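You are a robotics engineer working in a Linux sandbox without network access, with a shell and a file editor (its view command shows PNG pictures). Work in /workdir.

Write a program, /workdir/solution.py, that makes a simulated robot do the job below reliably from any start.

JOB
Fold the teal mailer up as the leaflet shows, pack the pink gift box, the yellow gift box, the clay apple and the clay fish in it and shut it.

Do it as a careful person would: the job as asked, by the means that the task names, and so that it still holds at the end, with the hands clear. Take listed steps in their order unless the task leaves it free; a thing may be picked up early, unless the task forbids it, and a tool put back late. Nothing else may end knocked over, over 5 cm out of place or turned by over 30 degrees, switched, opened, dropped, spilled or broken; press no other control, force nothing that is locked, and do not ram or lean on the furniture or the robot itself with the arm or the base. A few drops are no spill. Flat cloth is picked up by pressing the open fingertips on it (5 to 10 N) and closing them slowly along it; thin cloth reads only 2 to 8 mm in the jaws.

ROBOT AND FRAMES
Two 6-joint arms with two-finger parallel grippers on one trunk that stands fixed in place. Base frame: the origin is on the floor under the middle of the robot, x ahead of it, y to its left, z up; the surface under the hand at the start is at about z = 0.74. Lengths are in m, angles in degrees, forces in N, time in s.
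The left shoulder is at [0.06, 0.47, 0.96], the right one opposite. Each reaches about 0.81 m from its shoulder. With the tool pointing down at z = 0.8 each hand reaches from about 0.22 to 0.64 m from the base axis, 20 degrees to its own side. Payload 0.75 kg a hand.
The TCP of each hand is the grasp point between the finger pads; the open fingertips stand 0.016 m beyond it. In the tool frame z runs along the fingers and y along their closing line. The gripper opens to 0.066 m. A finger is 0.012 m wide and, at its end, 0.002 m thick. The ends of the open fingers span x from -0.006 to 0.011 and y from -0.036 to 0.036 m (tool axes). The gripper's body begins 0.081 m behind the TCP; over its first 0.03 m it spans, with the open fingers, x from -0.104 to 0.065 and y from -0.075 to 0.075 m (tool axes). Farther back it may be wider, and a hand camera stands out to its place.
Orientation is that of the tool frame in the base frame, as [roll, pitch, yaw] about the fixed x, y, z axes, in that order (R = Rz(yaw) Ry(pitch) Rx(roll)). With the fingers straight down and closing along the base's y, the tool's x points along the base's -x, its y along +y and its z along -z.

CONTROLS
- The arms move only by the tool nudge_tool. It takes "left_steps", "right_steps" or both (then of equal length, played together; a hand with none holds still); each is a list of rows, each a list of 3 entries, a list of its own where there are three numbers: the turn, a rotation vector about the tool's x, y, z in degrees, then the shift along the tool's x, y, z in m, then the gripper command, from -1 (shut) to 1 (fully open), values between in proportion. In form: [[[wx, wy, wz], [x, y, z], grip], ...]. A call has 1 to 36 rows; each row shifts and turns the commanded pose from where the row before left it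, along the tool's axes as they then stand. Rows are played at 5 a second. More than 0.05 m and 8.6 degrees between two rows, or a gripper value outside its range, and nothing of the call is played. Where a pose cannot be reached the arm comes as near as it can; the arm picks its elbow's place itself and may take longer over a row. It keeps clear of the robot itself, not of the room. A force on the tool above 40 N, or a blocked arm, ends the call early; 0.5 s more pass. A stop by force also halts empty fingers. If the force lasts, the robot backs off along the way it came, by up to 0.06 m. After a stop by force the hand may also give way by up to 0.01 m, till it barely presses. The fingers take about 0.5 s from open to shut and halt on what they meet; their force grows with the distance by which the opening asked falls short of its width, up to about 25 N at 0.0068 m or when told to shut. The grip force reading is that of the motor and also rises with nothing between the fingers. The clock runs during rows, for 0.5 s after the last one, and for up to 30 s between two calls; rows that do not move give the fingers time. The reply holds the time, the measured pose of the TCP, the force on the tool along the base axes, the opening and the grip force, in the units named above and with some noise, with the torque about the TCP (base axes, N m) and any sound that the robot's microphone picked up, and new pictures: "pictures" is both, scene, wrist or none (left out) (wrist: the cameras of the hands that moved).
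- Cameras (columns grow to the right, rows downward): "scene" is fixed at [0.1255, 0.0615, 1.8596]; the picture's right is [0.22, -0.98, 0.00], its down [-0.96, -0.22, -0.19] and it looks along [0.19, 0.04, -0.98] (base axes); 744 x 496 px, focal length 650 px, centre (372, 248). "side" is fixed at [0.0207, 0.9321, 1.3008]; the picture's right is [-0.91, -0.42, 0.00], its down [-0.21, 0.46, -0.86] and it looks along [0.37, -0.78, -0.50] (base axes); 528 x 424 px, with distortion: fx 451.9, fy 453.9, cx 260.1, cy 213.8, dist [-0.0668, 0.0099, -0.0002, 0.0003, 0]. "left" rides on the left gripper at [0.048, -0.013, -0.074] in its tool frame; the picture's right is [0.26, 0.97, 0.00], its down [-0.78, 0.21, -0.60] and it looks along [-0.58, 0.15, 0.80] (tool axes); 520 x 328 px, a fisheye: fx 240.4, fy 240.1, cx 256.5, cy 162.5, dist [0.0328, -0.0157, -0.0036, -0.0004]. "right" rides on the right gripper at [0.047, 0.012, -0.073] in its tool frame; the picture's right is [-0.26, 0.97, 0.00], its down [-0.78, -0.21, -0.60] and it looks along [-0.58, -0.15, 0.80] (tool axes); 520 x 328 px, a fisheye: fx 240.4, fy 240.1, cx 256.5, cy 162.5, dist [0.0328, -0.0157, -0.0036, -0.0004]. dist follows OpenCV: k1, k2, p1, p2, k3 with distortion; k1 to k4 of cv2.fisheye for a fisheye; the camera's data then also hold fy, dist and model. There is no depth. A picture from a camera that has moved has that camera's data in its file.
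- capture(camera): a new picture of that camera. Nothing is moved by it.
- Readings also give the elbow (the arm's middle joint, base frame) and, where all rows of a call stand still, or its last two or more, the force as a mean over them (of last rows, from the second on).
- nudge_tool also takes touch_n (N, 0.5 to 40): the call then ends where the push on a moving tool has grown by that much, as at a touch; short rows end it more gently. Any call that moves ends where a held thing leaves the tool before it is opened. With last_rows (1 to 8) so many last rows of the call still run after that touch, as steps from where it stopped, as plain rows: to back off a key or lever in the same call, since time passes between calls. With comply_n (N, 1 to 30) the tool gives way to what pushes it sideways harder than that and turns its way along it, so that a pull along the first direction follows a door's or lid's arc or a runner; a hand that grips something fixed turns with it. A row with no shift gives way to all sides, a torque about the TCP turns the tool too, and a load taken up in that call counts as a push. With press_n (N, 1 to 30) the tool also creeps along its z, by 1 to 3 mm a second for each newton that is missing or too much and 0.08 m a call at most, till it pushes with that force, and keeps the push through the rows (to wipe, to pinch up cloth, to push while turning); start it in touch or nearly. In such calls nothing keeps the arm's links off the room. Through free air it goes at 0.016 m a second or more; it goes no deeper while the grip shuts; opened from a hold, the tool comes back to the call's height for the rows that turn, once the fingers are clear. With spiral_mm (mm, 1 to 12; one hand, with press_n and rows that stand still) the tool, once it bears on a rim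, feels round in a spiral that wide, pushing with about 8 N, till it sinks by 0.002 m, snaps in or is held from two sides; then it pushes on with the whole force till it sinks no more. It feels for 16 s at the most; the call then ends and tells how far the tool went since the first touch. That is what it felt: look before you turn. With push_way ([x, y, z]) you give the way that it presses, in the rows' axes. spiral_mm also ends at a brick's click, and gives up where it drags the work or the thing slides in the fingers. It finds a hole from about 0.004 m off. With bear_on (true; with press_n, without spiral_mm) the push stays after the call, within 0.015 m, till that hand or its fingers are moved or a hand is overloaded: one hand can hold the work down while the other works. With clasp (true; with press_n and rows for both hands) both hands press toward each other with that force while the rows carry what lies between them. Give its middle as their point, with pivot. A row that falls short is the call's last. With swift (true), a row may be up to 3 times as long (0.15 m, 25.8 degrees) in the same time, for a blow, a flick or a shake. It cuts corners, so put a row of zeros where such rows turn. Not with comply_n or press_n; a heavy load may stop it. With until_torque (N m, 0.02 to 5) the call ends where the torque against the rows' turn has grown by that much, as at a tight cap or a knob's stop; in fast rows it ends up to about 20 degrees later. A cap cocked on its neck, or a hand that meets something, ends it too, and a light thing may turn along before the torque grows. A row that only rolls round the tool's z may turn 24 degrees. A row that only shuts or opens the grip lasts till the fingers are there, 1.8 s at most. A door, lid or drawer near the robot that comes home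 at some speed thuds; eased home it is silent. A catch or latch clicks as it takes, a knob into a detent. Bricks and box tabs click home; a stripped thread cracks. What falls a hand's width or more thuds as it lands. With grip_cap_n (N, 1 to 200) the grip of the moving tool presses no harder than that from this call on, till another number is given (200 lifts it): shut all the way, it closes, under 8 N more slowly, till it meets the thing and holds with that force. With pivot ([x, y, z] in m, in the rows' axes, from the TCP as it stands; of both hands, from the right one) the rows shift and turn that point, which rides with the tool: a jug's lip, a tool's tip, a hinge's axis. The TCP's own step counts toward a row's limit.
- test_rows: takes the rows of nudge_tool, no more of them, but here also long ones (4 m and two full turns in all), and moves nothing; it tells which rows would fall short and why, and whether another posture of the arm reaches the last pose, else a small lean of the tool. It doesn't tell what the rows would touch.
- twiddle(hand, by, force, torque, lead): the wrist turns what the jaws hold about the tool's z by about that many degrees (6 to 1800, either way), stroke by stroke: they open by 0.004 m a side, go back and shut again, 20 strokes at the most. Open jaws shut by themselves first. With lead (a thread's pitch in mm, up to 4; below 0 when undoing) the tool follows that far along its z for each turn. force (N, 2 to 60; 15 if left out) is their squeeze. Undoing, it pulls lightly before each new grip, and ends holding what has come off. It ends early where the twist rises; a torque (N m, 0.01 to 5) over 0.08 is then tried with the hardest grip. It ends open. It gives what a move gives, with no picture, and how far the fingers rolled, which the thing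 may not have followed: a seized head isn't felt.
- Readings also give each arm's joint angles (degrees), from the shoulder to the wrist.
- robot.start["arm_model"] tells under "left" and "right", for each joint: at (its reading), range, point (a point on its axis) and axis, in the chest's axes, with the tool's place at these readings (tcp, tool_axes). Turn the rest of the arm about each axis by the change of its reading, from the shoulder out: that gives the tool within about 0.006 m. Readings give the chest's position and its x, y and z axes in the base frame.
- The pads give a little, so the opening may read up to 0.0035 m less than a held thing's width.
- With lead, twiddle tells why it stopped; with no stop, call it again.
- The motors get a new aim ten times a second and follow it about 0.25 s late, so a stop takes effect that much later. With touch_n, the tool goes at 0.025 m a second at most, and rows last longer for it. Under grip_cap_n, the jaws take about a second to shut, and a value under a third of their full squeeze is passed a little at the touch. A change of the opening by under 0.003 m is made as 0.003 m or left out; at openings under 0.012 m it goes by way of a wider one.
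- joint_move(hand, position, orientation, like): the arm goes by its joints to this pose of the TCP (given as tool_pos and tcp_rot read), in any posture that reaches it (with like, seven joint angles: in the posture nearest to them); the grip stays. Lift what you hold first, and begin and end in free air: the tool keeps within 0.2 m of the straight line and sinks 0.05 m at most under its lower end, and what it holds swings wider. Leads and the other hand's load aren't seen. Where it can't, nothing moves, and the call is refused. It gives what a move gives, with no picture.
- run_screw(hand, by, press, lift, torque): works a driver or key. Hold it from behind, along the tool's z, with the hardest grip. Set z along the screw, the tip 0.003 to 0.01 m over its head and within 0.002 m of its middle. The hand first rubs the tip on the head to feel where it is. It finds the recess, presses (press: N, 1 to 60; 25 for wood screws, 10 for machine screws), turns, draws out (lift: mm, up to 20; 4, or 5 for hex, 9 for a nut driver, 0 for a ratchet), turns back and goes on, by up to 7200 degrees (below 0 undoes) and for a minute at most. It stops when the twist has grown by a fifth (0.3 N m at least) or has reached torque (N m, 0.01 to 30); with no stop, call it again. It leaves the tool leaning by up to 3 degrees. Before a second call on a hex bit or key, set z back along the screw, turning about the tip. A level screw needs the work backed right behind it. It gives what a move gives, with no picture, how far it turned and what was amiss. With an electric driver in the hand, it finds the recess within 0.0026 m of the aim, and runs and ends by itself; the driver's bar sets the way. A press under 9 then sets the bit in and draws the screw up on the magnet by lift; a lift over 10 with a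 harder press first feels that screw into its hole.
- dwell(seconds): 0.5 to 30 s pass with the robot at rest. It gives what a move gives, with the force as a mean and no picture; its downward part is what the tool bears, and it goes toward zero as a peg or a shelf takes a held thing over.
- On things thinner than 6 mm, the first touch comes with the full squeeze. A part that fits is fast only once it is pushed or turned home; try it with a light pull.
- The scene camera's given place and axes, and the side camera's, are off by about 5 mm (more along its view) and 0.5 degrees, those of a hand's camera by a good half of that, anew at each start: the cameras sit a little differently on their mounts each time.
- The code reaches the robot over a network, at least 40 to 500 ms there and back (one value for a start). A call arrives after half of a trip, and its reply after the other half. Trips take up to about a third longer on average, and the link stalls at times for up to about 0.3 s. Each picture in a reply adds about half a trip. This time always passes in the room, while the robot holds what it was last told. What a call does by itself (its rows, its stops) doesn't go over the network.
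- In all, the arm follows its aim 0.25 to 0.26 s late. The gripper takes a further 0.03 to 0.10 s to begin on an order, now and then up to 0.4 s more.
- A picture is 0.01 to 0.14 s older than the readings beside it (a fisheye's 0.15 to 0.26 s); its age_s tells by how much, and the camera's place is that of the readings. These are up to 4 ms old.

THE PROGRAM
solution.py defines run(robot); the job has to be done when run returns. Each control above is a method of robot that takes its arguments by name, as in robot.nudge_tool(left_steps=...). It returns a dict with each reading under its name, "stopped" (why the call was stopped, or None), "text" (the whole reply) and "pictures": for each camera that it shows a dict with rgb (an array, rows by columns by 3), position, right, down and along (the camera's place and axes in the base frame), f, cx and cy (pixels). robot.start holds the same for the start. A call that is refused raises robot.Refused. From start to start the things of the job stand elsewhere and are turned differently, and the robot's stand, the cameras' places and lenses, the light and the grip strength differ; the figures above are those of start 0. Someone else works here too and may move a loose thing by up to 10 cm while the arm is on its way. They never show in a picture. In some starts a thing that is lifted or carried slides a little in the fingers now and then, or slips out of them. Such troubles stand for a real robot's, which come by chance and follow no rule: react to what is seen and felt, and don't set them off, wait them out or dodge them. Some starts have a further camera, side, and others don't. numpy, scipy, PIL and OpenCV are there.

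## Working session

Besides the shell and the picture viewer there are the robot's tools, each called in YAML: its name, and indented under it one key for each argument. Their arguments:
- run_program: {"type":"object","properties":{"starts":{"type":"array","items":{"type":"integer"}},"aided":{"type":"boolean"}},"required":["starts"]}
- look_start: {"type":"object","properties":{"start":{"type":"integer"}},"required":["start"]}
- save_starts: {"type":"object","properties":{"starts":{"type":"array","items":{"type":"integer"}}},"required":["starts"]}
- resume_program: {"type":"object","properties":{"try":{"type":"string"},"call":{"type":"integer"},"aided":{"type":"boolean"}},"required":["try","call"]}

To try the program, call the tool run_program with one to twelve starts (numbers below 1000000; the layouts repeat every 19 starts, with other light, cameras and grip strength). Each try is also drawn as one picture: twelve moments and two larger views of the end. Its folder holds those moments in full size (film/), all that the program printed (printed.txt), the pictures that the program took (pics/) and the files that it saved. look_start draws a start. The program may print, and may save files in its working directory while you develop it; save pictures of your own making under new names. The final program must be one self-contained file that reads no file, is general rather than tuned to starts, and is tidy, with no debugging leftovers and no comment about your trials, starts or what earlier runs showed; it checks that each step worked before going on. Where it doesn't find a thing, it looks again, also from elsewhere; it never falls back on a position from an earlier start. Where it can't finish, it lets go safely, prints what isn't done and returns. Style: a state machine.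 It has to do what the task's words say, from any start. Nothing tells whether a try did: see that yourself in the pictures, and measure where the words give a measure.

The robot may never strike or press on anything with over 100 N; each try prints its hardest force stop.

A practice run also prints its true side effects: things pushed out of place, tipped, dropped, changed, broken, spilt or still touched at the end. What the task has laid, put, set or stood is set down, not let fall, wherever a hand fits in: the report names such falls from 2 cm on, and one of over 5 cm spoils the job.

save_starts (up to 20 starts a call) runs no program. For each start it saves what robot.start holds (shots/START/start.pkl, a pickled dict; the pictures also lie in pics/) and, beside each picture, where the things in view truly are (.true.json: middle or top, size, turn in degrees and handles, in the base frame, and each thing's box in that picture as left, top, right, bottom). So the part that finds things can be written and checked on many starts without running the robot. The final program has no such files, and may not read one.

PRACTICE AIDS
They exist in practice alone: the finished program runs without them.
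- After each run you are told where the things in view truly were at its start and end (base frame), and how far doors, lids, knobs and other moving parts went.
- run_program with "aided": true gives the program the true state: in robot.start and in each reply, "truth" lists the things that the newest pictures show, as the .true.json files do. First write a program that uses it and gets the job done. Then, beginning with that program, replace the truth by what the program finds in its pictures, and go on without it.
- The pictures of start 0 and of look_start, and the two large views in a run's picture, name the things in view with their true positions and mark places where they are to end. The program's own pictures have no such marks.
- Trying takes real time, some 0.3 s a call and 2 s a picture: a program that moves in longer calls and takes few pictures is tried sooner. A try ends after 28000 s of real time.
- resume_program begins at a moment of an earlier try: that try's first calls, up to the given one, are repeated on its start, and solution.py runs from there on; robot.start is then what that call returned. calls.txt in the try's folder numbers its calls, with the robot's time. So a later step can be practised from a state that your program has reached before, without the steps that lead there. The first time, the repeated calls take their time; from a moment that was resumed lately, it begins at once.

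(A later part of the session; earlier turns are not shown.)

```bash
cd /workdir && ./bk && cp full.py solution.py && cat full.py
```

```text
next run 87
import sys; sys.path.insert(0,'/workdir')
from dev import *
def run(robot):
    d=harness(Job)(robot); guard(d)
```

run_program:
  starts: [262,201,242,247,263,264,273,220,255]
  aided: true

```text
start 262: the program ran to its end; ended at 1791 s after 629 calls; force stops 7, the hardest at 64 N; side effects: none; picture: runs/091_start262/film.png
truly, at the start (base frame, m): teal mailer middle [0.324, 0.02, 0.741], turned -108.0 degrees; pink gift box middle [0.319, -0.263, 0.749], turned -15.0 degrees; teal mailer inside top [0.328, 0.019, 0.743], turned -108.0 degrees; yellow gift box middle [0.422, -0.23, 0.749], turned -157.0 degrees; clay apple middle [0.462, 0.417, 0.749], turned 20.0 degrees; clay fish middle [0.333, 0.384, 0.75], turned 164.0 degrees; teal mailer right back ear middle [0.372, -0.117, 0.741], turned to 0.0 degrees (shut 90.0, open 0.0); teal mailer right outer wall middle [0.287, -0.097, 0.741], turned to -0.0 degrees (shut 90.0, open 0.0); teal mailer left inner wall middle [0.38, 0.199, 0.741], turned to 0.0 degrees (shut 90.0, open 0.0); teal mailer right wall top middle [0.277, -0.129, 0.741], turned to 0.0 degrees (shut 90.0, open 0.0); teal mailer left wall top middle [0.371, 0.169, 0.741], turned to 0.0 degrees (shut 90.0, open 0.0); teal mailer right inner wall middle [0.267, -0.159, 0.741], turned to 0.0 degrees (shut 90.0, open 0.0); teal mailer left front ear middle [0.275, 0.157, 0.741], turned to -0.0 degrees (shut 90.0, open 0.0); teal mailer left outer wall middle [0.361, 0.137, 0.741], turned to -0.0 degrees (shut 90.0, open 0.0); teal mailer back wall middle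 [0.408, -0.007, 0.741], turned to -0.0 degrees (shut 90.0, open 0.0); teal mailer right lid wing middle [0.461, -0.132, 0.741], turned to 0.0 degrees (shut 90.0, open 0.0)
truly, at the end (base frame, m): teal mailer middle [0.451, 0.034, 0.741], turned -100.0 degrees; pink gift box middle [0.472, -0.001, 0.752], turned -9.0 degrees; teal mailer inside top [0.455, 0.033, 0.743], turned -100.0 degrees; yellow gift box middle [0.429, 0.01, 0.752], turned -10.0 degrees; clay apple middle [0.49, 0.062, 0.752], turned -26.0 degrees; clay fish middle [0.434, 0.07, 0.753], turned -99.0 degrees; teal mailer left lid wing middle [0.502, 0.129, 0.853], turned to 19.3 degrees (shut 90.0, open 0.0); teal mailer left wall top middle [0.467, 0.122, 0.8], turned to 91.5 degrees (shut 90.0, open 0.0); teal mailer left front ear middle [0.435, 0.128, 0.77], turned to 89.5 degrees (shut 90.0, open 0.0); teal mailer left outer wall middle [0.468, 0.126, 0.771], turned to 89.5 degrees (shut 90.0, open 0.0); teal mailer tuck flap middle [0.447, 0.034, 0.915], turned to 56.0 degrees (shut 90.0, open 0.0); teal mailer left inner wall middle [0.467, 0.119, 0.771], turned to 87.8 degrees (shut 90.0, open 0.0); teal mailer left back ear middle [0.5, 0.116, 0.77], turned to 89.5 degrees (shut 90.0, open 0.0); teal mailer right lid wing middle [0.457, -0.046, 0.849], turned to 103.0 degrees (shut 90.0, open 0.0); teal mailer front wall middle [0.393, 0.044, 0.771], turned to 89.4 degrees (shut 90.0, open 0.0); teal mailer right wall top middle [0.435, -0.055, 0.8], turned to 93.6 degrees (shut 90.0, open 0.0)
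truly, parts that move: teal mailer right back ear turns from 90 (shut) to 0 (open) degrees: 0 at the start, -1.2 to 144.1 on the way, 89.5 at the end; teal mailer right outer wall turns from 90 (shut) to 0 (open) degrees: -0 at the start, -0 to 90.5 on the way, 89.6 at the end; teal mailer left inner wall turns from 90 (shut) to 0 (open) degrees: 0 at the start, 0 to 110.7 on the way, 87.8 at the end; teal mailer right wall top turns from 90 (shut) to 0 (open) degrees: 0 at the start, 0 to 113.3 on the way, 93.6 at the end; teal mailer left wall top turns from 90 (shut) to 0 (open) degrees: 0 at the start, 0 to 98 on the way, 91.5 at the end; teal mailer right inner wall turns from 90 (shut) to 0 (open) degrees: 0 at the start, 0 to 106.3 on the way, 86 at the end; teal mailer left front ear turns from 90 (shut) to 0 (open) degrees: -0 at the start, -0 to 144.2 on the way, 89.5 at the end; teal mailer left outer wall turns from 90 (shut) to 0 (open) degrees: -0 at the start, -0.1 to 90.5 on the way, 89.5 at the end

start 201: the program ran to its end; ended at 1400 s after 574 calls; force stops 0; side effects: none; picture: runs/091_start201/film.png
truly, at the start (base frame, m): teal mailer middle [0.336, 0.018, 0.741], turned -90.0 degrees; pink gift box middle [0.486, -0.183, 0.749], turned -158.0 degrees; teal mailer inside top [0.34, 0.018, 0.743], turned -90.0 degrees; yellow gift box middle [0.285, -0.314, 0.749], turned -114.0 degrees; clay apple middle [0.384, 0.279, 0.749], turned 60.0 degrees; clay fish middle [0.42, 0.376, 0.75], turned 0.0 degrees; teal mailer left wall top middle [0.335, 0.174, 0.741], turned to 0.0 degrees (shut 90.0, open 0.0); teal mailer left inner wall middle [0.335, 0.206, 0.741], turned to 0.0 degrees (shut 90.0, open 0.0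); teal mailer left outer wall middle [0.335, 0.141, 0.741], turned to -0.0 degrees (shut 90.0, open 0.0); teal mailer right wall top middle [0.337, -0.138, 0.741], turned to 0.0 degrees (shut 90.0, open 0.0); teal mailer left back ear middle [0.423, 0.135, 0.741], turned to 0.0 degrees (shut 90.0, open 0.0); teal mailer right inner wall middle [0.337, -0.17, 0.741], turned to 0.0 degrees (shut 90.0, open 0.0); teal mailer right outer wall middle [0.337, -0.105, 0.741], turned to -0.0 degrees (shut 90.0, open 0.0); teal mailer right front ear middle [0.249, -0.098, 0.741], turned to -0.0 degrees (shut 90.0, open 0.0); teal mailer right back ear middle [0.424, -0.098, 0.741], turned to 0.0 degrees (shut 90.0, open 0.0); teal mailer left front ear middle [0.248, 0.134, 0.741], turned to -0.0 degrees (shut 90.0, open 0.0)
truly, at the end (base frame, m): teal mailer middle [0.407, 0.002, 0.741], turned -79.0 degrees; pink gift box middle [0.44, -0.024, 0.752], turned -169.0 degrees; teal mailer inside top [0.41, 0.003, 0.743], turned -79.0 degrees; yellow gift box middle [0.397, -0.029, 0.752], turned 10.0 degrees; clay apple middle [0.43, 0.045, 0.752], turned -75.0 degrees; clay fish middle [0.383, 0.035, 0.753], turned -78.0 degrees; teal mailer left wall top middle [0.389, 0.091, 0.801], turned to 86.8 degrees (shut 90.0, open 0.0); teal mailer right wall top middle [0.424, -0.086, 0.8], turned to 93.7 degrees (shut 90.0, open 0.0); teal mailer left outer wall middle [0.389, 0.094, 0.771], turned to 89.5 degrees (shut 90.0, open 0.0); teal mailer left inner wall middle [0.39, 0.087, 0.772], turned to 92.5 degrees (shut 90.0, open 0.0); teal mailer left back ear middle [0.421, 0.097, 0.769], turned to 89.5 degrees (shut 90.0, open 0.0); teal mailer left front ear middle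 [0.357, 0.084, 0.77], turned to 89.5 degrees (shut 90.0, open 0.0); teal mailer left lid wing middle [0.392, 0.078, 0.777], turned to 103.2 degrees (shut 90.0, open 0.0); teal mailer right front ear middle [0.391, -0.093, 0.77], turned to 89.5 degrees (shut 90.0, open 0.0); teal mailer right outer wall middle [0.425, -0.09, 0.771], turned to 89.6 degrees (shut 90.0, open 0.0); teal mailer right inner wall middle [0.423, -0.083, 0.771], turned to 85.6 degrees (shut 90.0, open 0.0)
truly, parts that move: teal mailer left wall top turns from 90 (shut) to 0 (open) degrees: 0 at the start, 0 to 96 on the way, 86.8 at the end; teal mailer left inner wall turns from 90 (shut) to 0 (open) degrees: 0 at the start, 0 to 109.8 on the way, 92.5 at the end; teal mailer left outer wall turns from 90 (shut) to 0 (open) degrees: -0 at the start, -0 to 90.4 on the way, 89.5 at the end; teal mailer right wall top turns from 90 (shut) to 0 (open) degrees: 0 at the start, 0 to 111.1 on the way, 93.7 at the end; teal mailer left back ear turns from 90 (shut) to 0 (open) degrees: 0 at the start, -6.9 to 150.3 on the way, 89.5 at the end; teal mailer right inner wall turns from 90 (shut) to 0 (open) degrees: 0 at the start, 0 to 109.3 on the way, 85.6 at the end; teal mailer right outer wall turns from 90 (shut) to 0 (open) degrees: -0 at the start, -0 to 90 on the way, 89.6 at the end; teal mailer right front ear turns from 90 (shut) to 0 (open) degrees: -0 at the start, -0.4 to 144.6 on the way, 89.5 at the end

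start 242: the program ran to its end; ended at 1452 s after 567 calls; force stops 0; side effects: none; picture: runs/091_start242/film.png
truly, at the start (base frame, m): teal mailer middle [0.339, 0.064, 0.741], turned -83.0 degrees; pink gift box middle [0.525, -0.198, 0.749], turned 72.0 degrees; teal mailer inside top [0.343, 0.064, 0.743], turned -83.0 degrees; yellow gift box middle [0.371, -0.386, 0.749], turned -4.0 degrees; clay apple middle [0.307, 0.327, 0.749], turned -77.0 degrees; clay fish middle [0.536, 0.374, 0.75], turned 1.0 degrees; teal mailer right wall top middle [0.357, -0.091, 0.741], turned to 0.0 degrees (shut 90.0, open 0.0); teal mailer left back ear middle [0.413, 0.189, 0.741], turned to 0.0 degrees (shut 90.0, open 0.0); teal mailer right inner wall middle [0.361, -0.123, 0.741], turned to 0.0 degrees (shut 90.0, open 0.0); teal mailer right outer wall middle [0.353, -0.058, 0.741], turned to -0.0 degrees (shut 90.0, open 0.0); teal mailer left lid wing middle [0.503, 0.187, 0.741], turned to 0.0 degrees (shut 90.0, open 0.0); teal mailer right front ear middle [0.266, -0.061, 0.741], turned to -0.0 degrees (shut 90.0, open 0.0); teal mailer left inner wall middle [0.318, 0.251, 0.741], turned to 0.0 degrees (shut 90.0, open 0.0); teal mailer left wall top middle [0.321, 0.219, 0.741], turned to 0.0 degrees (shut 90.0, open 0.0); teal mailer right back ear middle [0.439, -0.042, 0.741], turned to 0.0 degrees (shut 90.0, open 0.0); teal mailer left outer wall middle [0.325, 0.186, 0.741], turned to -0.0 degrees (shut 90.0, open 0.0)
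truly, at the end (base frame, m): teal mailer middle [0.407, 0.002, 0.741], turned -81.0 degrees; pink gift box middle [0.449, -0.027, 0.753], turned 9.0 degrees; teal mailer inside top [0.411, 0.003, 0.743], turned -81.0 degrees; yellow gift box middle [0.395, -0.027, 0.752], turned -169.0 degrees; clay apple middle [0.431, 0.042, 0.752], turned 175.0 degrees; clay fish middle [0.385, 0.039, 0.753], turned -82.0 degrees; teal mailer left wall top middle [0.392, 0.091, 0.801], turned to 83.8 degrees (shut 90.0, open 0.0); teal mailer right wall top middle [0.422, -0.087, 0.801], turned to 84.6 degrees (shut 90.0, open 0.0); teal mailer left outer wall middle [0.392, 0.095, 0.771], turned to 89.6 degrees (shut 90.0, open 0.0); teal mailer right front ear middle [0.389, -0.092, 0.77], turned to 89.5 degrees (shut 90.0, open 0.0); teal mailer left inner wall middle [0.393, 0.088, 0.772], turned to 95.4 degrees (shut 90.0, open 0.0); teal mailer left front ear middle [0.36, 0.086, 0.77], turned to 89.5 degrees (shut 90.0, open 0.0); teal mailer left lid wing middle [0.393, 0.078, 0.781], turned to 103.2 degrees (shut 90.0, open 0.0); teal mailer right outer wall middle [0.422, -0.09, 0.771], turned to 89.6 degrees (shut 90.0, open 0.0); teal mailer left back ear middle [0.424, 0.097, 0.769], turned to 89.5 degrees (shut 90.0, open 0.0); teal mailer right inner wall middle [0.421, -0.083, 0.772], turned to 94.7 degrees (shut 90.0, open 0.0)
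truly, parts that move: teal mailer right wall top turns from 90 (shut) to 0 (open) degrees: 0 at the start, 0 to 109.7 on the way, 84.6 at the end; teal mailer left back ear turns from 90 (shut) to 0 (open) degrees: 0 at the start, -5.3 to 155.9 on the way, 89.5 at the end; teal mailer right inner wall turns from 90 (shut) to 0 (open) degrees: 0 at the start, 0 to 109.1 on the way, 94.7 at the end; teal mailer right outer wall turns from 90 (shut) to 0 (open) degrees: -0 at the start, -0 to 89.9 on the way, 89.6 at the end; teal mailer left lid wing turns from 90 (shut) to 0 (open) degrees: 0 at the start, -5.8 to 172 on the way, 103.2 at the end; teal mailer right front ear turns from 90 (shut) to 0 (open) degrees: -0 at the start, -0.1 to 146.2 on the way, 89.5 at the end; teal mailer left inner wall turns from 90 (shut) to 0 (open) degrees: 0 at the start, 0 to 110.7 on the way, 95.4 at the end; teal mailer left wall top turns from 90 (shut) to 0 (open) degrees: 0 at the start, 0 to 89.9 on the way, 83.8 at the end

start 247: the program ran to its end; ended at 1593 s after 558 calls; force stops 0; side effects: none; picture: runs/091_start247/film.png
truly, at the start (base frame, m): teal mailer middle [0.28, 0.13, 0.741], turned -118.0 degrees; pink gift box middle [0.339, -0.322, 0.749], turned 116.0 degrees; teal mailer inside top [0.284, 0.128, 0.743], turned -118.0 degrees; yellow gift box middle [0.466, -0.186, 0.749], turned -135.0 degrees; clay apple middle [0.237, 0.473, 0.749], turned 124.0 degrees; clay fish middle [0.394, 0.474, 0.75], turned -27.0 degrees; teal mailer right back ear middle [0.303, -0.013, 0.741], turned to 0.0 degrees (shut 90.0, open 0.0); teal mailer right outer wall middle [0.223, 0.021, 0.741], turned to -0.0 degrees (shut 90.0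, open 0.0); teal mailer left inner wall middle [0.368, 0.296, 0.741], turned to 0.0 degrees (shut 90.0, open 0.0); teal mailer right wall top middle [0.208, -0.008, 0.741], turned to 0.0 degrees (shut 90.0, open 0.0); teal mailer left wall top middle [0.353, 0.268, 0.741], turned to 0.0 degrees (shut 90.0, open 0.0); teal mailer right inner wall middle [0.192, -0.036, 0.741], turned to 0.0 degrees (shut 90.0, open 0.0); teal mailer right lid wing middle [0.388, -0.044, 0.741], turned to 0.0 degrees (shut 90.0, open 0.0); teal mailer left outer wall middle [0.338, 0.239, 0.741], turned to -0.0 degrees (shut 90.0, open 0.0); teal mailer back wall middle [0.359, 0.088, 0.741], turned to -0.0 degrees (shut 90.0, open 0.0); teal mailer left front ear middle [0.258, 0.273, 0.741], turned to -0.0 degrees (shut 90.0, open 0.0)
truly, at the end (base frame, m): teal mailer middle [0.41, -0.003, 0.741], turned -78.0 degrees; pink gift box middle [0.441, -0.028, 0.752], turned -169.0 degrees; teal mailer inside top [0.414, -0.002, 0.743], turned -78.0 degrees; yellow gift box middle [0.397, -0.032, 0.752], turned 12.0 degrees; clay apple middle [0.432, 0.038, 0.752], turned -67.0 degrees; clay fish middle [0.386, 0.029, 0.753], turned 97.0 degrees; teal mailer left wall top middle [0.392, 0.086, 0.801], turned to 89.1 degrees (shut 90.0, open 0.0); teal mailer right wall top middle [0.428, -0.091, 0.801], turned to 89.4 degrees (shut 90.0, open 0.0); teal mailer left outer wall middle [0.391, 0.089, 0.771], turned to 89.5 degrees (shut 90.0, open 0.0); teal mailer left inner wall middle [0.392, 0.082, 0.772], turned to 90.2 degrees (shut 90.0, open 0.0); teal mailer left back ear middle [0.423, 0.092, 0.769], turned to 89.5 degrees (shut 90.0, open 0.0); teal mailer left front ear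 middle [0.359, 0.079, 0.77], turned to 89.5 degrees (shut 90.0, open 0.0); teal mailer left lid wing middle [0.395, 0.073, 0.777], turned to 103.2 degrees (shut 90.0, open 0.0); teal mailer right outer wall middle [0.429, -0.094, 0.771], turned to 89.5 degrees (shut 90.0, open 0.0); teal mailer right inner wall middle [0.428, -0.087, 0.772], turned to 89.9 degrees (shut 90.0, open 0.0); teal mailer right lid wing middle [0.426, -0.078, 0.777], turned to 102.8 degrees (shut 90.0, open 0.0)
truly, parts that move: teal mailer right back ear turns from 90 (shut) to 0 (open) degrees: 0 at the start, -1.2 to 147.6 on the way, 89.5 at the end; teal mailer right outer wall turns from 90 (shut) to 0 (open) degrees: -0 at the start, -0 to 89.9 on the way, 89.5 at the end; teal mailer left inner wall turns from 90 (shut) to 0 (open) degrees: 0 at the start, 0 to 111 on the way, 90.2 at the end; teal mailer right wall top turns from 90 (shut) to 0 (open) degrees: 0 at the start, 0 to 110.6 on the way, 89.4 at the end; teal mailer left wall top turns from 90 (shut) to 0 (open) degrees: 0 at the start, 0 to 94.9 on the way, 89.1 at the end; teal mailer right inner wall turns from 90 (shut) to 0 (open) degrees: 0 at the start, 0 to 107.1 on the way, 89.9 at the end; teal mailer right lid wing turns from 90 (shut) to 0 (open) degrees: 0 at the start, -18 to 172 on the way, 102.8 at the end; teal mailer left outer wall turns from 90 (shut) to 0 (open) degrees: -0 at the start, -0 to 90.3 on the way, 89.5 at the end

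start 263: the program ran to its end; ended at 1413 s after 572 calls; force stops 0; side effects: none; picture: runs/091_start263/film.png
truly, at the start (base frame, m): teal mailer middle [0.371, 0.041, 0.741], turned -53.0 degrees; pink gift box middle [0.325, -0.202, 0.749], turned -48.0 degrees; teal mailer inside top [0.375, 0.044, 0.743], turned -53.0 degrees; yellow gift box middle [0.449, -0.263, 0.749], turned 71.0 degrees; clay apple middle [0.441, 0.424, 0.749], turned -122.0 degrees; clay fish middle [0.401, 0.333, 0.75], turned -168.0 degrees; teal mailer left back ear middle [0.371, 0.186, 0.741], turned to 0.0 degrees (shut 90.0, open 0.0); teal mailer left wall top middle [0.278, 0.166, 0.741], turned to 0.0 degrees (shut 90.0, open 0.0); teal mailer left inner wall middle [0.258, 0.192, 0.741], turned to 0.0 degrees (shut 90.0, open 0.0); teal mailer left outer wall middle [0.297, 0.139, 0.741], turned to -0.0 degrees (shut 90.0, open 0.0); teal mailer left lid wing middle [0.45, 0.23, 0.741], turned to 0.0 degrees (shut 90.0, open 0.0); teal mailer right front ear middle [0.371, -0.104, 0.741], turned to -0.0 degrees (shut 90.0, open 0.0); teal mailer front wall middle [0.301, -0.012, 0.741], turned to 0.0 degrees (shut 90.0, open 0.0); teal mailer back wall middle [0.442, 0.094, 0.741], turned to -0.0 degrees (shut 90.0, open 0.0); teal mailer right outer wall middle [0.445, -0.057, 0.741], turned to -0.0 degrees (shut 90.0, open 0.0); teal mailer right wall top middle [0.465, -0.083, 0.741], turned to 0.0 degrees (shut 90.0, open 0.0)
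truly, at the end (base frame, m): teal mailer middle [0.402, -0.003, 0.741], turned -79.0 degrees; pink gift box middle [0.437, -0.031, 0.752], turned 12.0 degrees; teal mailer inside top [0.406, -0.003, 0.743], turned -79.0 degrees; yellow gift box middle [0.391, -0.036, 0.752], turned -170.0 degrees; clay apple middle [0.424, 0.037, 0.752], turned 165.0 degrees; clay fish middle [0.374, 0.031, 0.753], turned 97.0 degrees; teal mailer left wall top middle [0.384, 0.085, 0.801], turned to 87.8 degrees (shut 90.0, open 0.0); teal mailer right wall top middle [0.419, -0.092, 0.801], turned to 89.4 degrees (shut 90.0, open 0.0); teal mailer left outer wall middle [0.383, 0.088, 0.771], turned to 89.5 degrees (shut 90.0, open 0.0); teal mailer left inner wall middle [0.385, 0.081, 0.772], turned to 91.5 degrees (shut 90.0, open 0.0); teal mailer left back ear middle [0.416, 0.091, 0.769], turned to 89.5 degrees (shut 90.0, open 0.0); teal mailer left front ear middle [0.351, 0.078, 0.77], turned to 89.5 degrees (shut 90.0, open 0.0); teal mailer left lid wing middle [0.387, 0.072, 0.777], turned to 103.2 degrees (shut 90.0, open 0.0); teal mailer right front ear middle [0.387, -0.098, 0.77], turned to 89.5 degrees (shut 90.0, open 0.0); teal mailer right outer wall middle [0.42, -0.095, 0.771], turned to 89.5 degrees (shut 90.0, open 0.0); teal mailer right inner wall middle [0.419, -0.088, 0.772], turned to 89.9 degrees (shut 90.0, open 0.0)
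truly, parts that move: teal mailer left back ear turns from 90 (shut) to 0 (open) degrees: 0 at the start, -6.1 to 147.8 on the way, 89.5 at the end; teal mailer left wall top turns from 90 (shut) to 0 (open) degrees: 0 at the start, 0 to 99.2 on the way, 87.8 at the end; teal mailer left inner wall turns from 90 (shut) to 0 (open) degrees: 0 at the start, 0 to 109.3 on the way, 91.5 at the end; teal mailer left outer wall turns from 90 (shut) to 0 (open) degrees: -0 at the start, -0 to 90.4 on the way, 89.5 at the end; teal mailer left lid wing turns from 90 (shut) to 0 (open) degrees: 0 at the start, -7.4 to 172 on the way, 103.2 at the end; teal mailer right front ear turns from 90 (shut) to 0 (open) degrees: -0 at the start, -0.1 to 146 on the way, 89.5 at the end; teal mailer front wall turns from 90 (shut) to 0 (open) degrees: 0 at the start, 0 to 124.9 on the way, 89.4 at the end; teal mailer back wall turns from 90 (shut) to 0 (open) degrees: -0 at the start, -0.4 to 91.3 on the way, 91 at the end

start 264: the program ran to its end; ended at 1708 s after 614 calls; force stops 3, the hardest at 52 N; side effects: none; picture: runs/091_start264/film.png
truly, at the start (base frame, m): teal mailer middle [0.34, 0.082, 0.741], turned -110.0 degrees; pink gift box middle [0.295, -0.238, 0.749], turned 57.0 degrees; teal mailer inside top [0.344, 0.081, 0.743], turned -110.0 degrees; yellow gift box middle [0.418, -0.233, 0.749], turned -142.0 degrees; clay apple middle [0.287, 0.298, 0.749], turned 106.0 degrees; clay fish middle [0.47, 0.326, 0.75], turned -51.0 degrees; teal mailer left inner wall middle [0.406, 0.258, 0.741], turned to 0.0 degrees (shut 90.0, open 0.0); teal mailer left wall top middle [0.394, 0.228, 0.741], turned to 0.0 degrees (shut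 90.0, open 0.0); teal mailer left outer wall middle [0.383, 0.197, 0.741], turned to -0.0 degrees (shut 90.0, open 0.0); teal mailer left back ear middle [0.462, 0.16, 0.741], turned to 0.0 degrees (shut 90.0, open 0.0); teal mailer left front ear middle [0.299, 0.221, 0.741], turned to -0.0 degrees (shut 90.0, open 0.0); teal mailer left lid wing middle [0.542, 0.118, 0.741], turned to 0.0 degrees (shut 90.0, open 0.0); teal mailer back wall middle [0.423, 0.051, 0.741], turned to -0.0 degrees (shut 90.0, open 0.0); mailer leaflet middle [0.699, 0.394, 0.873], turned -89.0 degrees; teal mailer right wall top middle [0.286, -0.064, 0.741], turned to 0.0 degrees (shut 90.0, open 0.0); teal mailer right outer wall middle [0.297, -0.033, 0.741], turned to -0.0 degrees (shut 90.0, open 0.0)
truly, at the end (base frame, m): teal mailer middle [0.415, 0.221, 0.741], turned -134.0 degrees; pink gift box middle [0.394, 0.159, 0.752], turned 136.0 degrees; teal mailer inside top [0.418, 0.218, 0.743], turned -134.0 degrees; yellow gift box middle [0.353, 0.199, 0.752], turned -45.0 degrees; clay apple middle [0.411, 0.205, 0.752], turned -40.0 degrees; clay fish middle [0.383, 0.237, 0.753], turned -100.0 degrees; teal mailer tuck flap middle [0.406, 0.23, 0.908], turned to 60.4 degrees (shut 90.0, open 0.0); teal mailer front wall middle [0.373, 0.262, 0.771], turned to 90.1 degrees (shut 90.0, open 0.0); teal mailer left front ear middle [0.454, 0.309, 0.77], turned to 89.5 degrees (shut 90.0, open 0.0); teal mailer left wall top middle [0.478, 0.286, 0.8], turned to 94.2 degrees (shut 90.0, open 0.0); teal mailer lid middle [0.441, 0.196, 0.853], turned to 23.8 degrees (shut 90.0, open 0.0); teal mailer left lid wing middle [0.507, 0.275, 0.851], turned to 21.1 degrees (shut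 90.0, open 0.0); teal mailer right lid wing middle [0.373, 0.154, 0.846], turned to 102.3 degrees (shut 90.0, open 0.0); teal mailer left inner wall middle [0.475, 0.283, 0.771], turned to 85.1 degrees (shut 90.0, open 0.0); teal mailer left outer wall middle [0.48, 0.288, 0.771], turned to 89.6 degrees (shut 90.0, open 0.0); teal mailer right front ear middle [0.329, 0.179, 0.77], turned to 89.5 degrees (shut 90.0, open 0.0)
truly, parts that move: teal mailer left inner wall turns from 90 (shut) to 0 (open) degrees: 0 at the start, 0 to 110.6 on the way, 85.1 at the end; teal mailer left wall top turns from 90 (shut) to 0 (open) degrees: 0 at the start, 0 to 100.4 on the way, 94.2 at the end; teal mailer left outer wall turns from 90 (shut) to 0 (open) degrees: -0 at the start, -0.1 to 90.5 on the way, 89.6 at the end; teal mailer left back ear turns from 90 (shut) to 0 (open) degrees: 0 at the start, -5.5 to 146.5 on the way, 89.5 at the end; teal mailer left front ear turns from 90 (shut) to 0 (open) degrees: -0 at the start, -0 to 145.7 on the way, 89.5 at the end; teal mailer left lid wing turns from 90 (shut) to 0 (open) degrees: 0 at the start, -7 to 62.9 on the way, 21.1 at the end; teal mailer back wall turns from 90 (shut) to 0 (open) degrees: -0 at the start, -0.4 to 91.3 on the way, 88.9 at the end; teal mailer right wall top turns from 90 (shut) to 0 (open) degrees: 0 at the start, 0 to 112 on the way, 91.4 at the end

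start 273: the program ran to its end; ended at 1444 s after 575 calls; force stops 0; side effects: none; picture: runs/091_start273/film.png
truly, at the start (base frame, m): teal mailer middle [0.31, -0.048, 0.741], turned -111.0 degrees; pink gift box middle [0.247, -0.35, 0.749], turned -124.0 degrees; teal mailer inside top [0.314, -0.049, 0.743], turned -111.0 degrees; yellow gift box middle [0.395, -0.297, 0.749], turned -45.0 degrees; clay apple middle [0.239, 0.18, 0.749], turned 50.0 degrees; clay fish middle [0.266, 0.28, 0.75], turned -119.0 degrees; teal mailer left outer wall middle [0.355, 0.067, 0.741], turned to -0.0 degrees (shut 90.0, open 0.0); teal mailer left wall top middle [0.367, 0.097, 0.741], turned to 0.0 degrees (shut 90.0, open 0.0); teal mailer left inner wall middle [0.379, 0.127, 0.741], turned to 0.0 degrees (shut 90.0, open 0.0); teal mailer right back ear middle [0.349, -0.188, 0.741], turned to 0.0 degrees (shut 90.0, open 0.0); teal mailer left front ear middle [0.271, 0.092, 0.741], turned to -0.0 degrees (shut 90.0, open 0.0); teal mailer left back ear middle [0.434, 0.028, 0.741], turned to 0.0 degrees (shut 90.0, open 0.0); teal mailer right lid wing middle [0.437, -0.209, 0.741], turned to 0.0 degrees (shut 90.0, open 0.0); teal mailer right outer wall middle [0.265, -0.162, 0.741], turned to -0.0 degrees (shut 90.0, open 0.0); teal mailer right wall top middle [0.253, -0.193, 0.741], turned to 0.0 degrees (shut 90.0, open 0.0); teal mailer right inner wall middle [0.242, -0.223, 0.741], turned to 0.0 degrees (shut 90.0, open 0.0)
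truly, at the end (base frame, m): teal mailer middle [0.404, 0.001, 0.741], turned -78.0 degrees; pink gift box middle [0.44, -0.025, 0.752], turned 13.0 degrees; teal mailer inside top [0.408, 0.002, 0.743], turned -78.0 degrees; yellow gift box middle [0.395, -0.03, 0.752], turned 12.0 degrees; clay apple middle [0.432, 0.043, 0.752], turned -19.0 degrees; clay fish middle [0.38, 0.034, 0.753], turned 98.0 degrees; teal mailer left wall top middle [0.385, 0.089, 0.801], turned to 90.5 degrees (shut 90.0, open 0.0); teal mailer right wall top middle [0.423, -0.087, 0.801], turned to 89.7 degrees (shut 90.0, open 0.0); teal mailer left outer wall middle [0.384, 0.092, 0.771], turned to 89.5 degrees (shut 90.0, open 0.0); teal mailer right front ear middle [0.391, -0.094, 0.77], turned to 89.5 degrees (shut 90.0, open 0.0); teal mailer left back ear middle [0.417, 0.096, 0.769], turned to 89.5 degrees (shut 90.0, open 0.0); teal mailer left inner wall middle [0.386, 0.085, 0.771], turned to 88.8 degrees (shut 90.0, open 0.0); teal mailer left front ear middle [0.353, 0.082, 0.77], turned to 89.5 degrees (shut 90.0, open 0.0); teal mailer left lid wing middle [0.388, 0.076, 0.777], turned to 103.2 degrees (shut 90.0, open 0.0); teal mailer right outer wall middle [0.424, -0.091, 0.771], turned to 89.5 degrees (shut 90.0, open 0.0); teal mailer right inner wall middle [0.423, -0.084, 0.772], turned to 89.6 degrees (shut 90.0, open 0.0)
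truly, parts that move: teal mailer left outer wall turns from 90 (shut) to 0 (open) degrees: -0 at the start, -0 to 90.3 on the way, 89.5 at the end; teal mailer left wall top turns from 90 (shut) to 0 (open) degrees: 0 at the start, 0 to 98.3 on the way, 90.5 at the end; teal mailer left inner wall turns from 90 (shut) to 0 (open) degrees: 0 at the start, 0 to 109.5 on the way, 88.8 at the end; teal mailer right back ear turns from 90 (shut) to 0 (open) degrees: 0 at the start, -1.1 to 154.8 on the way, 89.5 at the end; teal mailer left front ear turns from 90 (shut) to 0 (open) degrees: -0 at the start, -6.5 to 143.2 on the way, 89.5 at the end; teal mailer left back ear turns from 90 (shut) to 0 (open) degrees: 0 at the start, -5.5 to 150.1 on the way, 89.5 at the end; teal mailer right lid wing turns from 90 (shut) to 0 (open) degrees: 0 at the start, -14.1 to 172 on the way, 102.1 at the end; teal mailer right outer wall turns from 90 (shut) to 0 (open) degrees: -0 at the start, -0 to 90.1 on the way, 89.5 at the end

start 220: the program ran to its end; ended at 1453 s after 596 calls; force stops 1, the hardest at 40 N; side effects: none; picture: runs/091_start220/film.png
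truly, at the start (base frame, m): teal mailer middle [0.336, 0.018, 0.741], turned -90.0 degrees; pink gift box middle [0.486, -0.183, 0.749], turned -158.0 degrees; teal mailer inside top [0.34, 0.018, 0.743], turned -90.0 degrees; yellow gift box middle [0.285, -0.314, 0.749], turned -114.0 degrees; clay apple middle [0.384, 0.279, 0.749], turned 60.0 degrees; clay fish middle [0.42, 0.376, 0.75], turned 0.0 degrees; teal mailer left wall top middle [0.335, 0.174, 0.741], turned to 0.0 degrees (shut 90.0, open 0.0); teal mailer left outer wall middle [0.335, 0.141, 0.741], turned to -0.0 degrees (shut 90.0, open 0.0); teal mailer left inner wall middle [0.335, 0.206, 0.741], turned to 0.0 degrees (shut 90.0, open 0.0); teal mailer left back ear middle [0.423, 0.135, 0.741], turned to 0.0 degrees (shut 90.0, open 0.0); teal mailer left front ear middle [0.248, 0.134, 0.741], turned to -0.0 degrees (shut 90.0, open 0.0); teal mailer left lid wing middle [0.512, 0.123, 0.741], turned to 0.0 degrees (shut 90.0, open 0.0); teal mailer back wall middle [0.425, 0.019, 0.741], turned to -0.0 degrees (shut 90.0, open 0.0); teal mailer right outer wall middle [0.337, -0.105, 0.741], turned to -0.0 degrees (shut 90.0, open 0.0); teal mailer right wall top middle [0.337, -0.138, 0.741], turned to 0.0 degrees (shut 90.0, open 0.0); teal mailer right inner wall middle [0.337, -0.17, 0.741], turned to 0.0 degrees (shut 90.0, open 0.0)
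truly, at the end (base frame, m): teal mailer middle [0.385, 0.002, 0.741], turned -76.0 degrees; pink gift box middle [0.425, -0.025, 0.752], turned -162.0 degrees; teal mailer inside top [0.389, 0.003, 0.743], turned -76.0 degrees; yellow gift box middle [0.375, -0.034, 0.752], turned 15.0 degrees; clay apple middle [0.41, 0.042, 0.752], turned -46.0 degrees; clay fish middle [0.362, 0.033, 0.753], turned -81.0 degrees; teal mailer left wall top middle [0.364, 0.09, 0.801], turned to 85.7 degrees (shut 90.0, open 0.0); teal mailer right wall top middle [0.407, -0.086, 0.8], turned to 94.4 degrees (shut 90.0, open 0.0); teal mailer left outer wall middle [0.364, 0.093, 0.771], turned to 89.5 degrees (shut 90.0, open 0.0); teal mailer left back ear middle [0.396, 0.097, 0.769], turned to 89.5 degrees (shut 90.0, open 0.0); teal mailer right front ear middle [0.374, -0.093, 0.77], turned to 89.5 degrees (shut 90.0, open 0.0); teal mailer left inner wall middle [0.365, 0.086, 0.772], turned to 93.5 degrees (shut 90.0, open 0.0); teal mailer left lid wing middle [0.368, 0.077, 0.777], turned to 103.2 degrees (shut 90.0, open 0.0); teal mailer right outer wall middle [0.407, -0.089, 0.771], turned to 89.6 degrees (shut 90.0, open 0.0); teal mailer left front ear middle [0.332, 0.082, 0.77], turned to 89.5 degrees (shut 90.0, open 0.0); teal mailer right inner wall middle [0.406, -0.082, 0.771], turned to 85.3 degrees (shut 90.0, open 0.0)
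truly, parts that move: teal mailer left wall top turns from 90 (shut) to 0 (open) degrees: 0 at the start, 0 to 100.6 on the way, 85.7 at the end; teal mailer left outer wall turns from 90 (shut) to 0 (open) degrees: -0 at the start, -0.1 to 90.7 on the way, 89.5 at the end; teal mailer left inner wall turns from 90 (shut) to 0 (open) degrees: 0 at the start, 0 to 109.5 on the way, 93.5 at the end; teal mailer left back ear turns from 90 (shut) to 0 (open) degrees: 0 at the start, -4 to 146.3 on the way, 89.5 at the end; teal mailer left front ear turns from 90 (shut) to 0 (open) degrees: -0 at the start, -10.5 to 145.5 on the way, 89.5 at the end; teal mailer left lid wing turns from 90 (shut) to 0 (open) degrees: 0 at the start, -6.9 to 172 on the way, 103.2 at the end; teal mailer back wall turns from 90 (shut) to 0 (open) degrees: -0 at the start, -0.4 to 91.3 on the way, 90.8 at the end; teal mailer right outer wall turns from 90 (shut) to 0 (open) degrees: -0 at the start, -0.1 to 90.3 on the way, 89.6 at the end

start 255: the program ran to its end; ended at 1670 s after 577 calls; force stops 0; side effects: none; picture: runs/091_start255/film.png
truly, at the start (base frame, m): teal mailer middle [0.415, -0.021, 0.741], turned -23.0 degrees; pink gift box middle [0.422, -0.298, 0.749], turned 158.0 degrees; teal mailer inside top [0.416, -0.018, 0.743], turned -23.0 degrees; yellow gift box middle [0.63, -0.2, 0.749], turned 81.0 degrees; clay apple middle [0.31, 0.287, 0.749], turned -110.0 degrees; clay fish middle [0.316, 0.164, 0.75], turned -129.0 degrees; teal mailer left back ear middle [0.342, 0.104, 0.741], turned to 0.0 degrees (shut 90.0, open 0.0); teal mailer front wall middle [0.38, -0.102, 0.741], turned to 0.0 degrees (shut 90.0, open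 0.0); teal mailer left outer wall middle [0.302, 0.027, 0.741], turned to -0.0 degrees (shut 90.0, open 0.0); teal mailer left wall top middle [0.271, 0.04, 0.741], turned to -0.0 degrees (shut 90.0, open 0.0); teal mailer left lid wing middle [0.388, 0.182, 0.741], turned to 0.0 degrees (shut 90.0, open 0.0); teal mailer right front ear middle [0.488, -0.147, 0.741], turned to -0.0 degrees (shut 90.0, open 0.0); teal mailer left inner wall middle [0.242, 0.052, 0.741], turned to -0.0 degrees (shut 90.0, open 0.0); teal mailer back wall middle [0.449, 0.06, 0.741], turned to -0.0 degrees (shut 90.0, open 0.0); teal mailer lid middle [0.483, 0.14, 0.741], turned to -0.0 degrees (shut 90.0, open 0.0); teal mailer left front ear middle [0.274, -0.056, 0.741], turned to -0.0 degrees (shut 90.0, open 0.0)
truly, at the end (base frame, m): teal mailer middle [0.387, -0.002, 0.741], turned -78.0 degrees; pink gift box middle [0.425, -0.029, 0.752], turned -169.0 degrees; teal mailer inside top [0.391, -0.001, 0.743], turned -78.0 degrees; yellow gift box middle [0.374, -0.034, 0.752], turned -170.0 degrees; clay apple middle [0.413, 0.038, 0.752], turned 135.0 degrees; clay fish middle [0.362, 0.033, 0.753], turned 99.0 degrees; teal mailer left wall top middle [0.367, 0.086, 0.801], turned to 88.1 degrees (shut 90.0, open 0.0); teal mailer right wall top middle [0.406, -0.09, 0.8], turned to 94.4 degrees (shut 90.0, open 0.0); teal mailer left outer wall middle [0.366, 0.089, 0.771], turned to 89.5 degrees (shut 90.0, open 0.0); teal mailer left back ear middle [0.399, 0.093, 0.769], turned to 89.5 degrees (shut 90.0, open 0.0); teal mailer right front ear middle [0.374, -0.097, 0.77], turned to 89.5 degrees (shut 90.0, open 0.0); teal mailer left inner wall middle [0.368, 0.082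, 0.772], turned to 91.2 degrees (shut 90.0, open 0.0); teal mailer left lid wing middle [0.371, 0.073, 0.777], turned to 103.2 degrees (shut 90.0, open 0.0); teal mailer right outer wall middle [0.407, -0.094, 0.771], turned to 89.6 degrees (shut 90.0, open 0.0); teal mailer left front ear middle [0.335, 0.078, 0.77], turned to 89.5 degrees (shut 90.0, open 0.0); teal mailer right inner wall middle [0.405, -0.087, 0.771], turned to 85.3 degrees (shut 90.0, open 0.0)
truly, parts that move: teal mailer left back ear turns from 90 (shut) to 0 (open) degrees: 0 at the start, -6.6 to 158.4 on the way, 89.5 at the end; teal mailer front wall turns from 90 (shut) to 0 (open) degrees: 0 at the start, 0 to 141.1 on the way, 89.4 at the end; teal mailer left outer wall turns from 90 (shut) to 0 (open) degrees: -0 at the start, -0.1 to 90.4 on the way, 89.5 at the end; teal mailer left wall top turns from 90 (shut) to 0 (open) degrees: -0 at the start, -0 to 99.7 on the way, 88.1 at the end; teal mailer left lid wing turns from 90 (shut) to 0 (open) degrees: 0 at the start, -3.5 to 172 on the way, 103.2 at the end; teal mailer right front ear turns from 90 (shut) to 0 (open) degrees: -0 at the start, -13.2 to 147.7 on the way, 89.5 at the end; teal mailer left inner wall turns from 90 (shut) to 0 (open) degrees: -0 at the start, -0 to 109.8 on the way, 91.2 at the end; teal mailer back wall turns from 90 (shut) to 0 (open) degrees: -0 at the start, -0.4 to 91.3 on the way, 90.8 at the end
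```

```bash
cd /workdir; ls runs | tail -12; cat so; ./so 091
```

```text
086_start28
086_start29
086_start30
091_start201
091_start220
091_start242
091_start247
091_start255
091_start262
091_start263
091_start264
091_start273
#!/bin/bash
# so run: only what was out of the ordinary in each start
for r in $(ls -d /workdir/runs/${1}*); do python3 - $r <<'P'
import sys,re,collections
L=open(sys.argv[1]+'/log.txt',errors='ignore').read().split('\n'); C=collections.Counter(); o=[]
for l in L:
    if '=====' in l:
        st=re.sub(r"<[^>]*>|[(),']| t=\d+| gift box|clay ",'',l.split('===== ')[1]).strip(); C[st]+=1
        if (C[st]>1 and st!='slide_blank') or st.split()[0] in('seat_side','press_lid','fetch_back') or st=='slide_blank' and C[st]>4: o.append(l.split()[0]+':'+st+'#%d'%C[st])
    elif l.startswith('PRINT') or 'Trouble' in l or 'Error' in l: o.append('<'+re.sub(r'; the command.*|was interrupted|PRINT ','',l)[:110]+'>')
cal=[l.split()[3] for l in L if ' CAL ' in l]; mis=max(float(l.split('mis')[1]) for l in L if ' LOOK ' in l)
print(sys.argv[1].split('_')[-1],'DONE' if C['None'] else 'NOT DONE','cal',*cal,'mis',mis,*o)
P
done
start201 DONE cal 0.99 mis 0.04 <pack : the yellow gift box is not in the fingers> 411:find_things#2 413:pack yellow#2
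start220 DONE cal 0.99 mis 0.03 <fold_side : stopped in row 5 (right hand): the force on the tool passed its limit at 40 N (the readings are fr> 364:fold_side 1#2 <pack : stopped in row 7 (right hand): the held thing left the tool> 416:find_things#2 418:pack pink#2
start242 DONE cal 0.99 mis 0.07 554:press_lid 1#1
start247 DONE cal 0.98 mis 0.05
start255 DONE cal 0.99 mis 0.05
start262 NOT DONE cal 0.99 mis 0.05 517:fold_flaps -1#2 <fold_flaps : stopped in row 8 (right hand): the force on the tool passed its limit at 43 N (the readings are f> 539:fetch_back 1#1 <fetch_back : stopped in row 8 (left hand): the force on the tool passed its limit at 64 N (the readings are fr> 554:fetch_back -1#1 <fetch_back : stopped in row 8 (right hand): the force on the tool passed its limit at 46 N (the readings are f> 569:fetch_back 1#2 <fetch_back : stopped in row 8 (left hand): the force on the tool passed its limit at 48 N (the readings are fr> 584:fetch_back -1#2 <fetch_back : stopped in row 9 (right hand): the force on the tool passed its limit at 41 N (the readings are f> 599:fetch_back 1#3 <fetch_back : stopped in row 8 (left hand): the force on the tool passed its limit at 49 N (the readings are fr> 614:fetch_back -1#3 <fetch_back : stopped in row 8 (right hand): the force on the tool passed its limit at 40 N (the readings are f> 629:fetch_back 1#4 <    raise Trouble(f"{state[0]} did not work")> <dev.Trouble: fetch_back did not work>
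start263 DONE cal 0.98 mis 0.1
start264 NOT DONE cal 0.99 mis 2.19 549:fold_flaps -1#2 <fold_flaps : stopped in row 8 (right hand): the force on the tool passed its limit at 43 N (the readings are f> 571:fetch_back 1#1 <fetch_back : stopped in row 8 (left hand): the force on the tool passed its limit at 50 N (the readings are fr> 586:fetch_back 1#2 600:fetch_back 1#3 <fetch_back : stopped in row 6 (left hand): the force on the tool passed its limit at 52 N (the readings are fr> 614:fetch_back 1#4 <    raise Trouble(f"{state[0]} did not work")> <dev.Trouble: fetch_back did not work>
start273 DONE cal 0.98 mis 0.1
```

View /workdir/runs/091_start262/film.png

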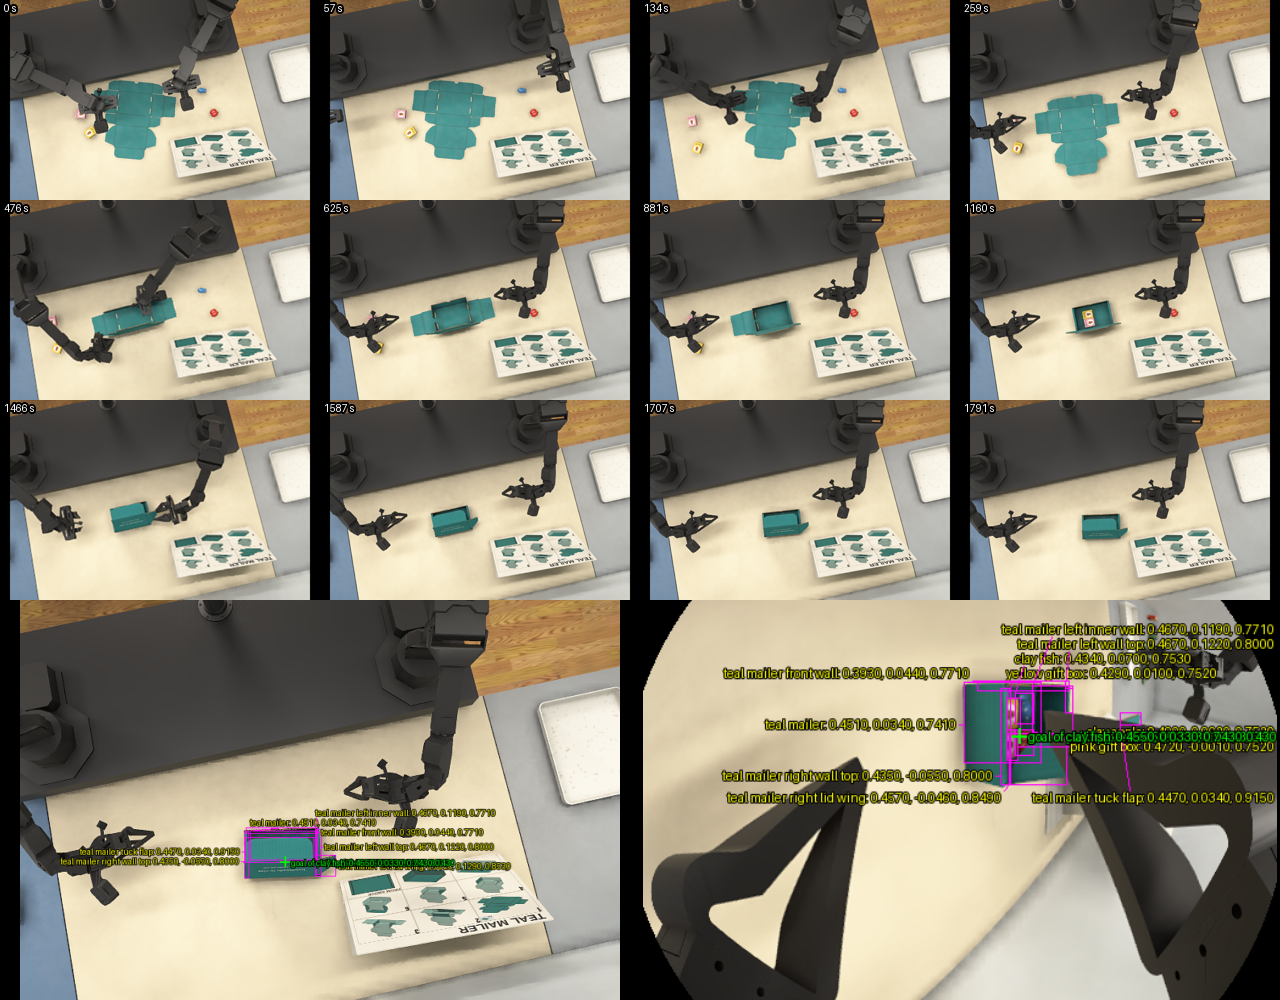

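```bash
cd /workdir && grep -n "=====" runs/091_start262/log.txt | tail -18 | cut -c1-120; awk '/===== .*fold_flaps., -1/{c++} c==1' runs/091_start262/log.txt | cut -c1-330 | head -60
```

```text
202:239 ===== ('fold_side', -1) t=704
239:280 ===== ('open_lid', -1) t=815
258:302 ===== ('bend_side', 1) t=879
281:328 ===== ('fold_side', 1) t=959
312:361 ===== ('pack', 'pink gift box') t=1051
332:382 ===== ('pack', 'yellow gift box') t=1104
352:403 ===== ('pack', 'clay apple') t=1158
372:424 ===== ('pack', 'clay fish') t=1213
392:446 ===== ('fold_flaps', 1) t=1274
424:485 ===== ('fold_flaps', -1) t=1389
449:517 ===== ('fold_flaps', -1) t=1485
466:539 ===== ('fetch_back', 1) t=1538
481:554 ===== ('fetch_back', -1) t=1585
496:569 ===== ('fetch_back', 1) t=1627
511:584 ===== ('fetch_back', -1) t=1668
526:599 ===== ('fetch_back', 1) t=1706
541:614 ===== ('fetch_back', -1) t=1751
556:629 ===== ('fetch_back', 1) t=1789
485 ===== ('fold_flaps', -1) t=1389
486 hold_wall:102 R[242,-20,127] e[2,0,-3] F[1,-1,-3] w61  
487 hold_wall:103 R[48,-67,97] e[2,-2,-3] F[3,-2,1] w61  
488 hold_wall:104 R[47,-58,32] e[1,1,-1] F[-1,0,-1] w61  
489 hold_wall:105 R[48,-58,6] e[2,1,-3] F[0,-1,-1] w12  
490 hold_wall:106 R[48,-57,7] e[2,2,-2] F[2,-3,-1] w2  
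491 hold_wall:107 R[48,-57,6] e[2,2,-3] F[-4,3,20] w2  
492 flatten_wi:64 L[-239,-22,129] e[1,-2,-1] F[0,-1,-1] w43  
493 flatten_wi:65 L[-117,111,104] e[0,0,0] F[-1,-4,1] w43  
494 flatten_wi:66 L[-105,43,105] e[4,-4,-1] F[0,2,-2] w43  
495 flatten_wi:67 L[-82,41,106] e[3,-3,0] F[-2,2,-2] w50  
496 flatten_wi:68 L[-60,55,108] e[-1,4,2] F[2,4,-2] w38  
497 flatten_wi:69 L[-54,67,104] e[-6,5,-4] F[-4,-3,-1] w2  
499 release_wa:110 R[47,-58,31] e[1,1,-2] F[-6,4,-1] w40  
500 release_wa:112 R[240,-19,132] e[0,1,2] F[0,-1,0] w40  
501 tip_lid:80 L[-51,28,91] e[-3,2,-1] F[-2,-2,7] w2  
503 tip_lid:83 L[-49,38,99] e[-1,1,-2] F[-1,-1,2] w2  
504 free_wing:74 L[-49,36,99] e[-1,2,-1] F[2,3,-3] w22  
505 free_wing:75 L[-100,29,103] e[0,0,0] F[1,1,-2] w34  
506 free_wing:76 L[-238,-19,133] e[2,1,3] F[0,1,-1] w34  
508 fold_flaps:161 R[229,-31,224] e[-1,-1,-1] F[-1,0,-2] w64 L[-231,-30,226] e[-1,0,1] F[0,-4,2] w64  
511 fold_flaps:161 R[236,85,150] e[1,0,0] F[0,-1,0] w64 L[-235,85,147] e[0,0,-3] F[-2,-6,0] w64  
514 fold_flaps:161 R[240,-28,181] e[0,2,1] F[-1,-1,-1] w64 L[-240,-28,182] e[0,2,2] F[0,2,0] w64  
517 LOOK fold_flaps:161 393 -7 -90.1 K=91 F=91 lbe=90 lfe=90 li=90 lo=90 lt=90 lw=17 L=25 rbe=90 rfe=90 ri=90 ro=90 rt=90 rw=105 T=60 mis0.03 
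      TRUE M[391, -8, 741] y-90 t0 lbe=90 lfe=90 lo=90 lt=90 lw=18 rbe=90 rfe=90 ri=89 ro=90 rt=91 rw=103 T=61 t=1485
```

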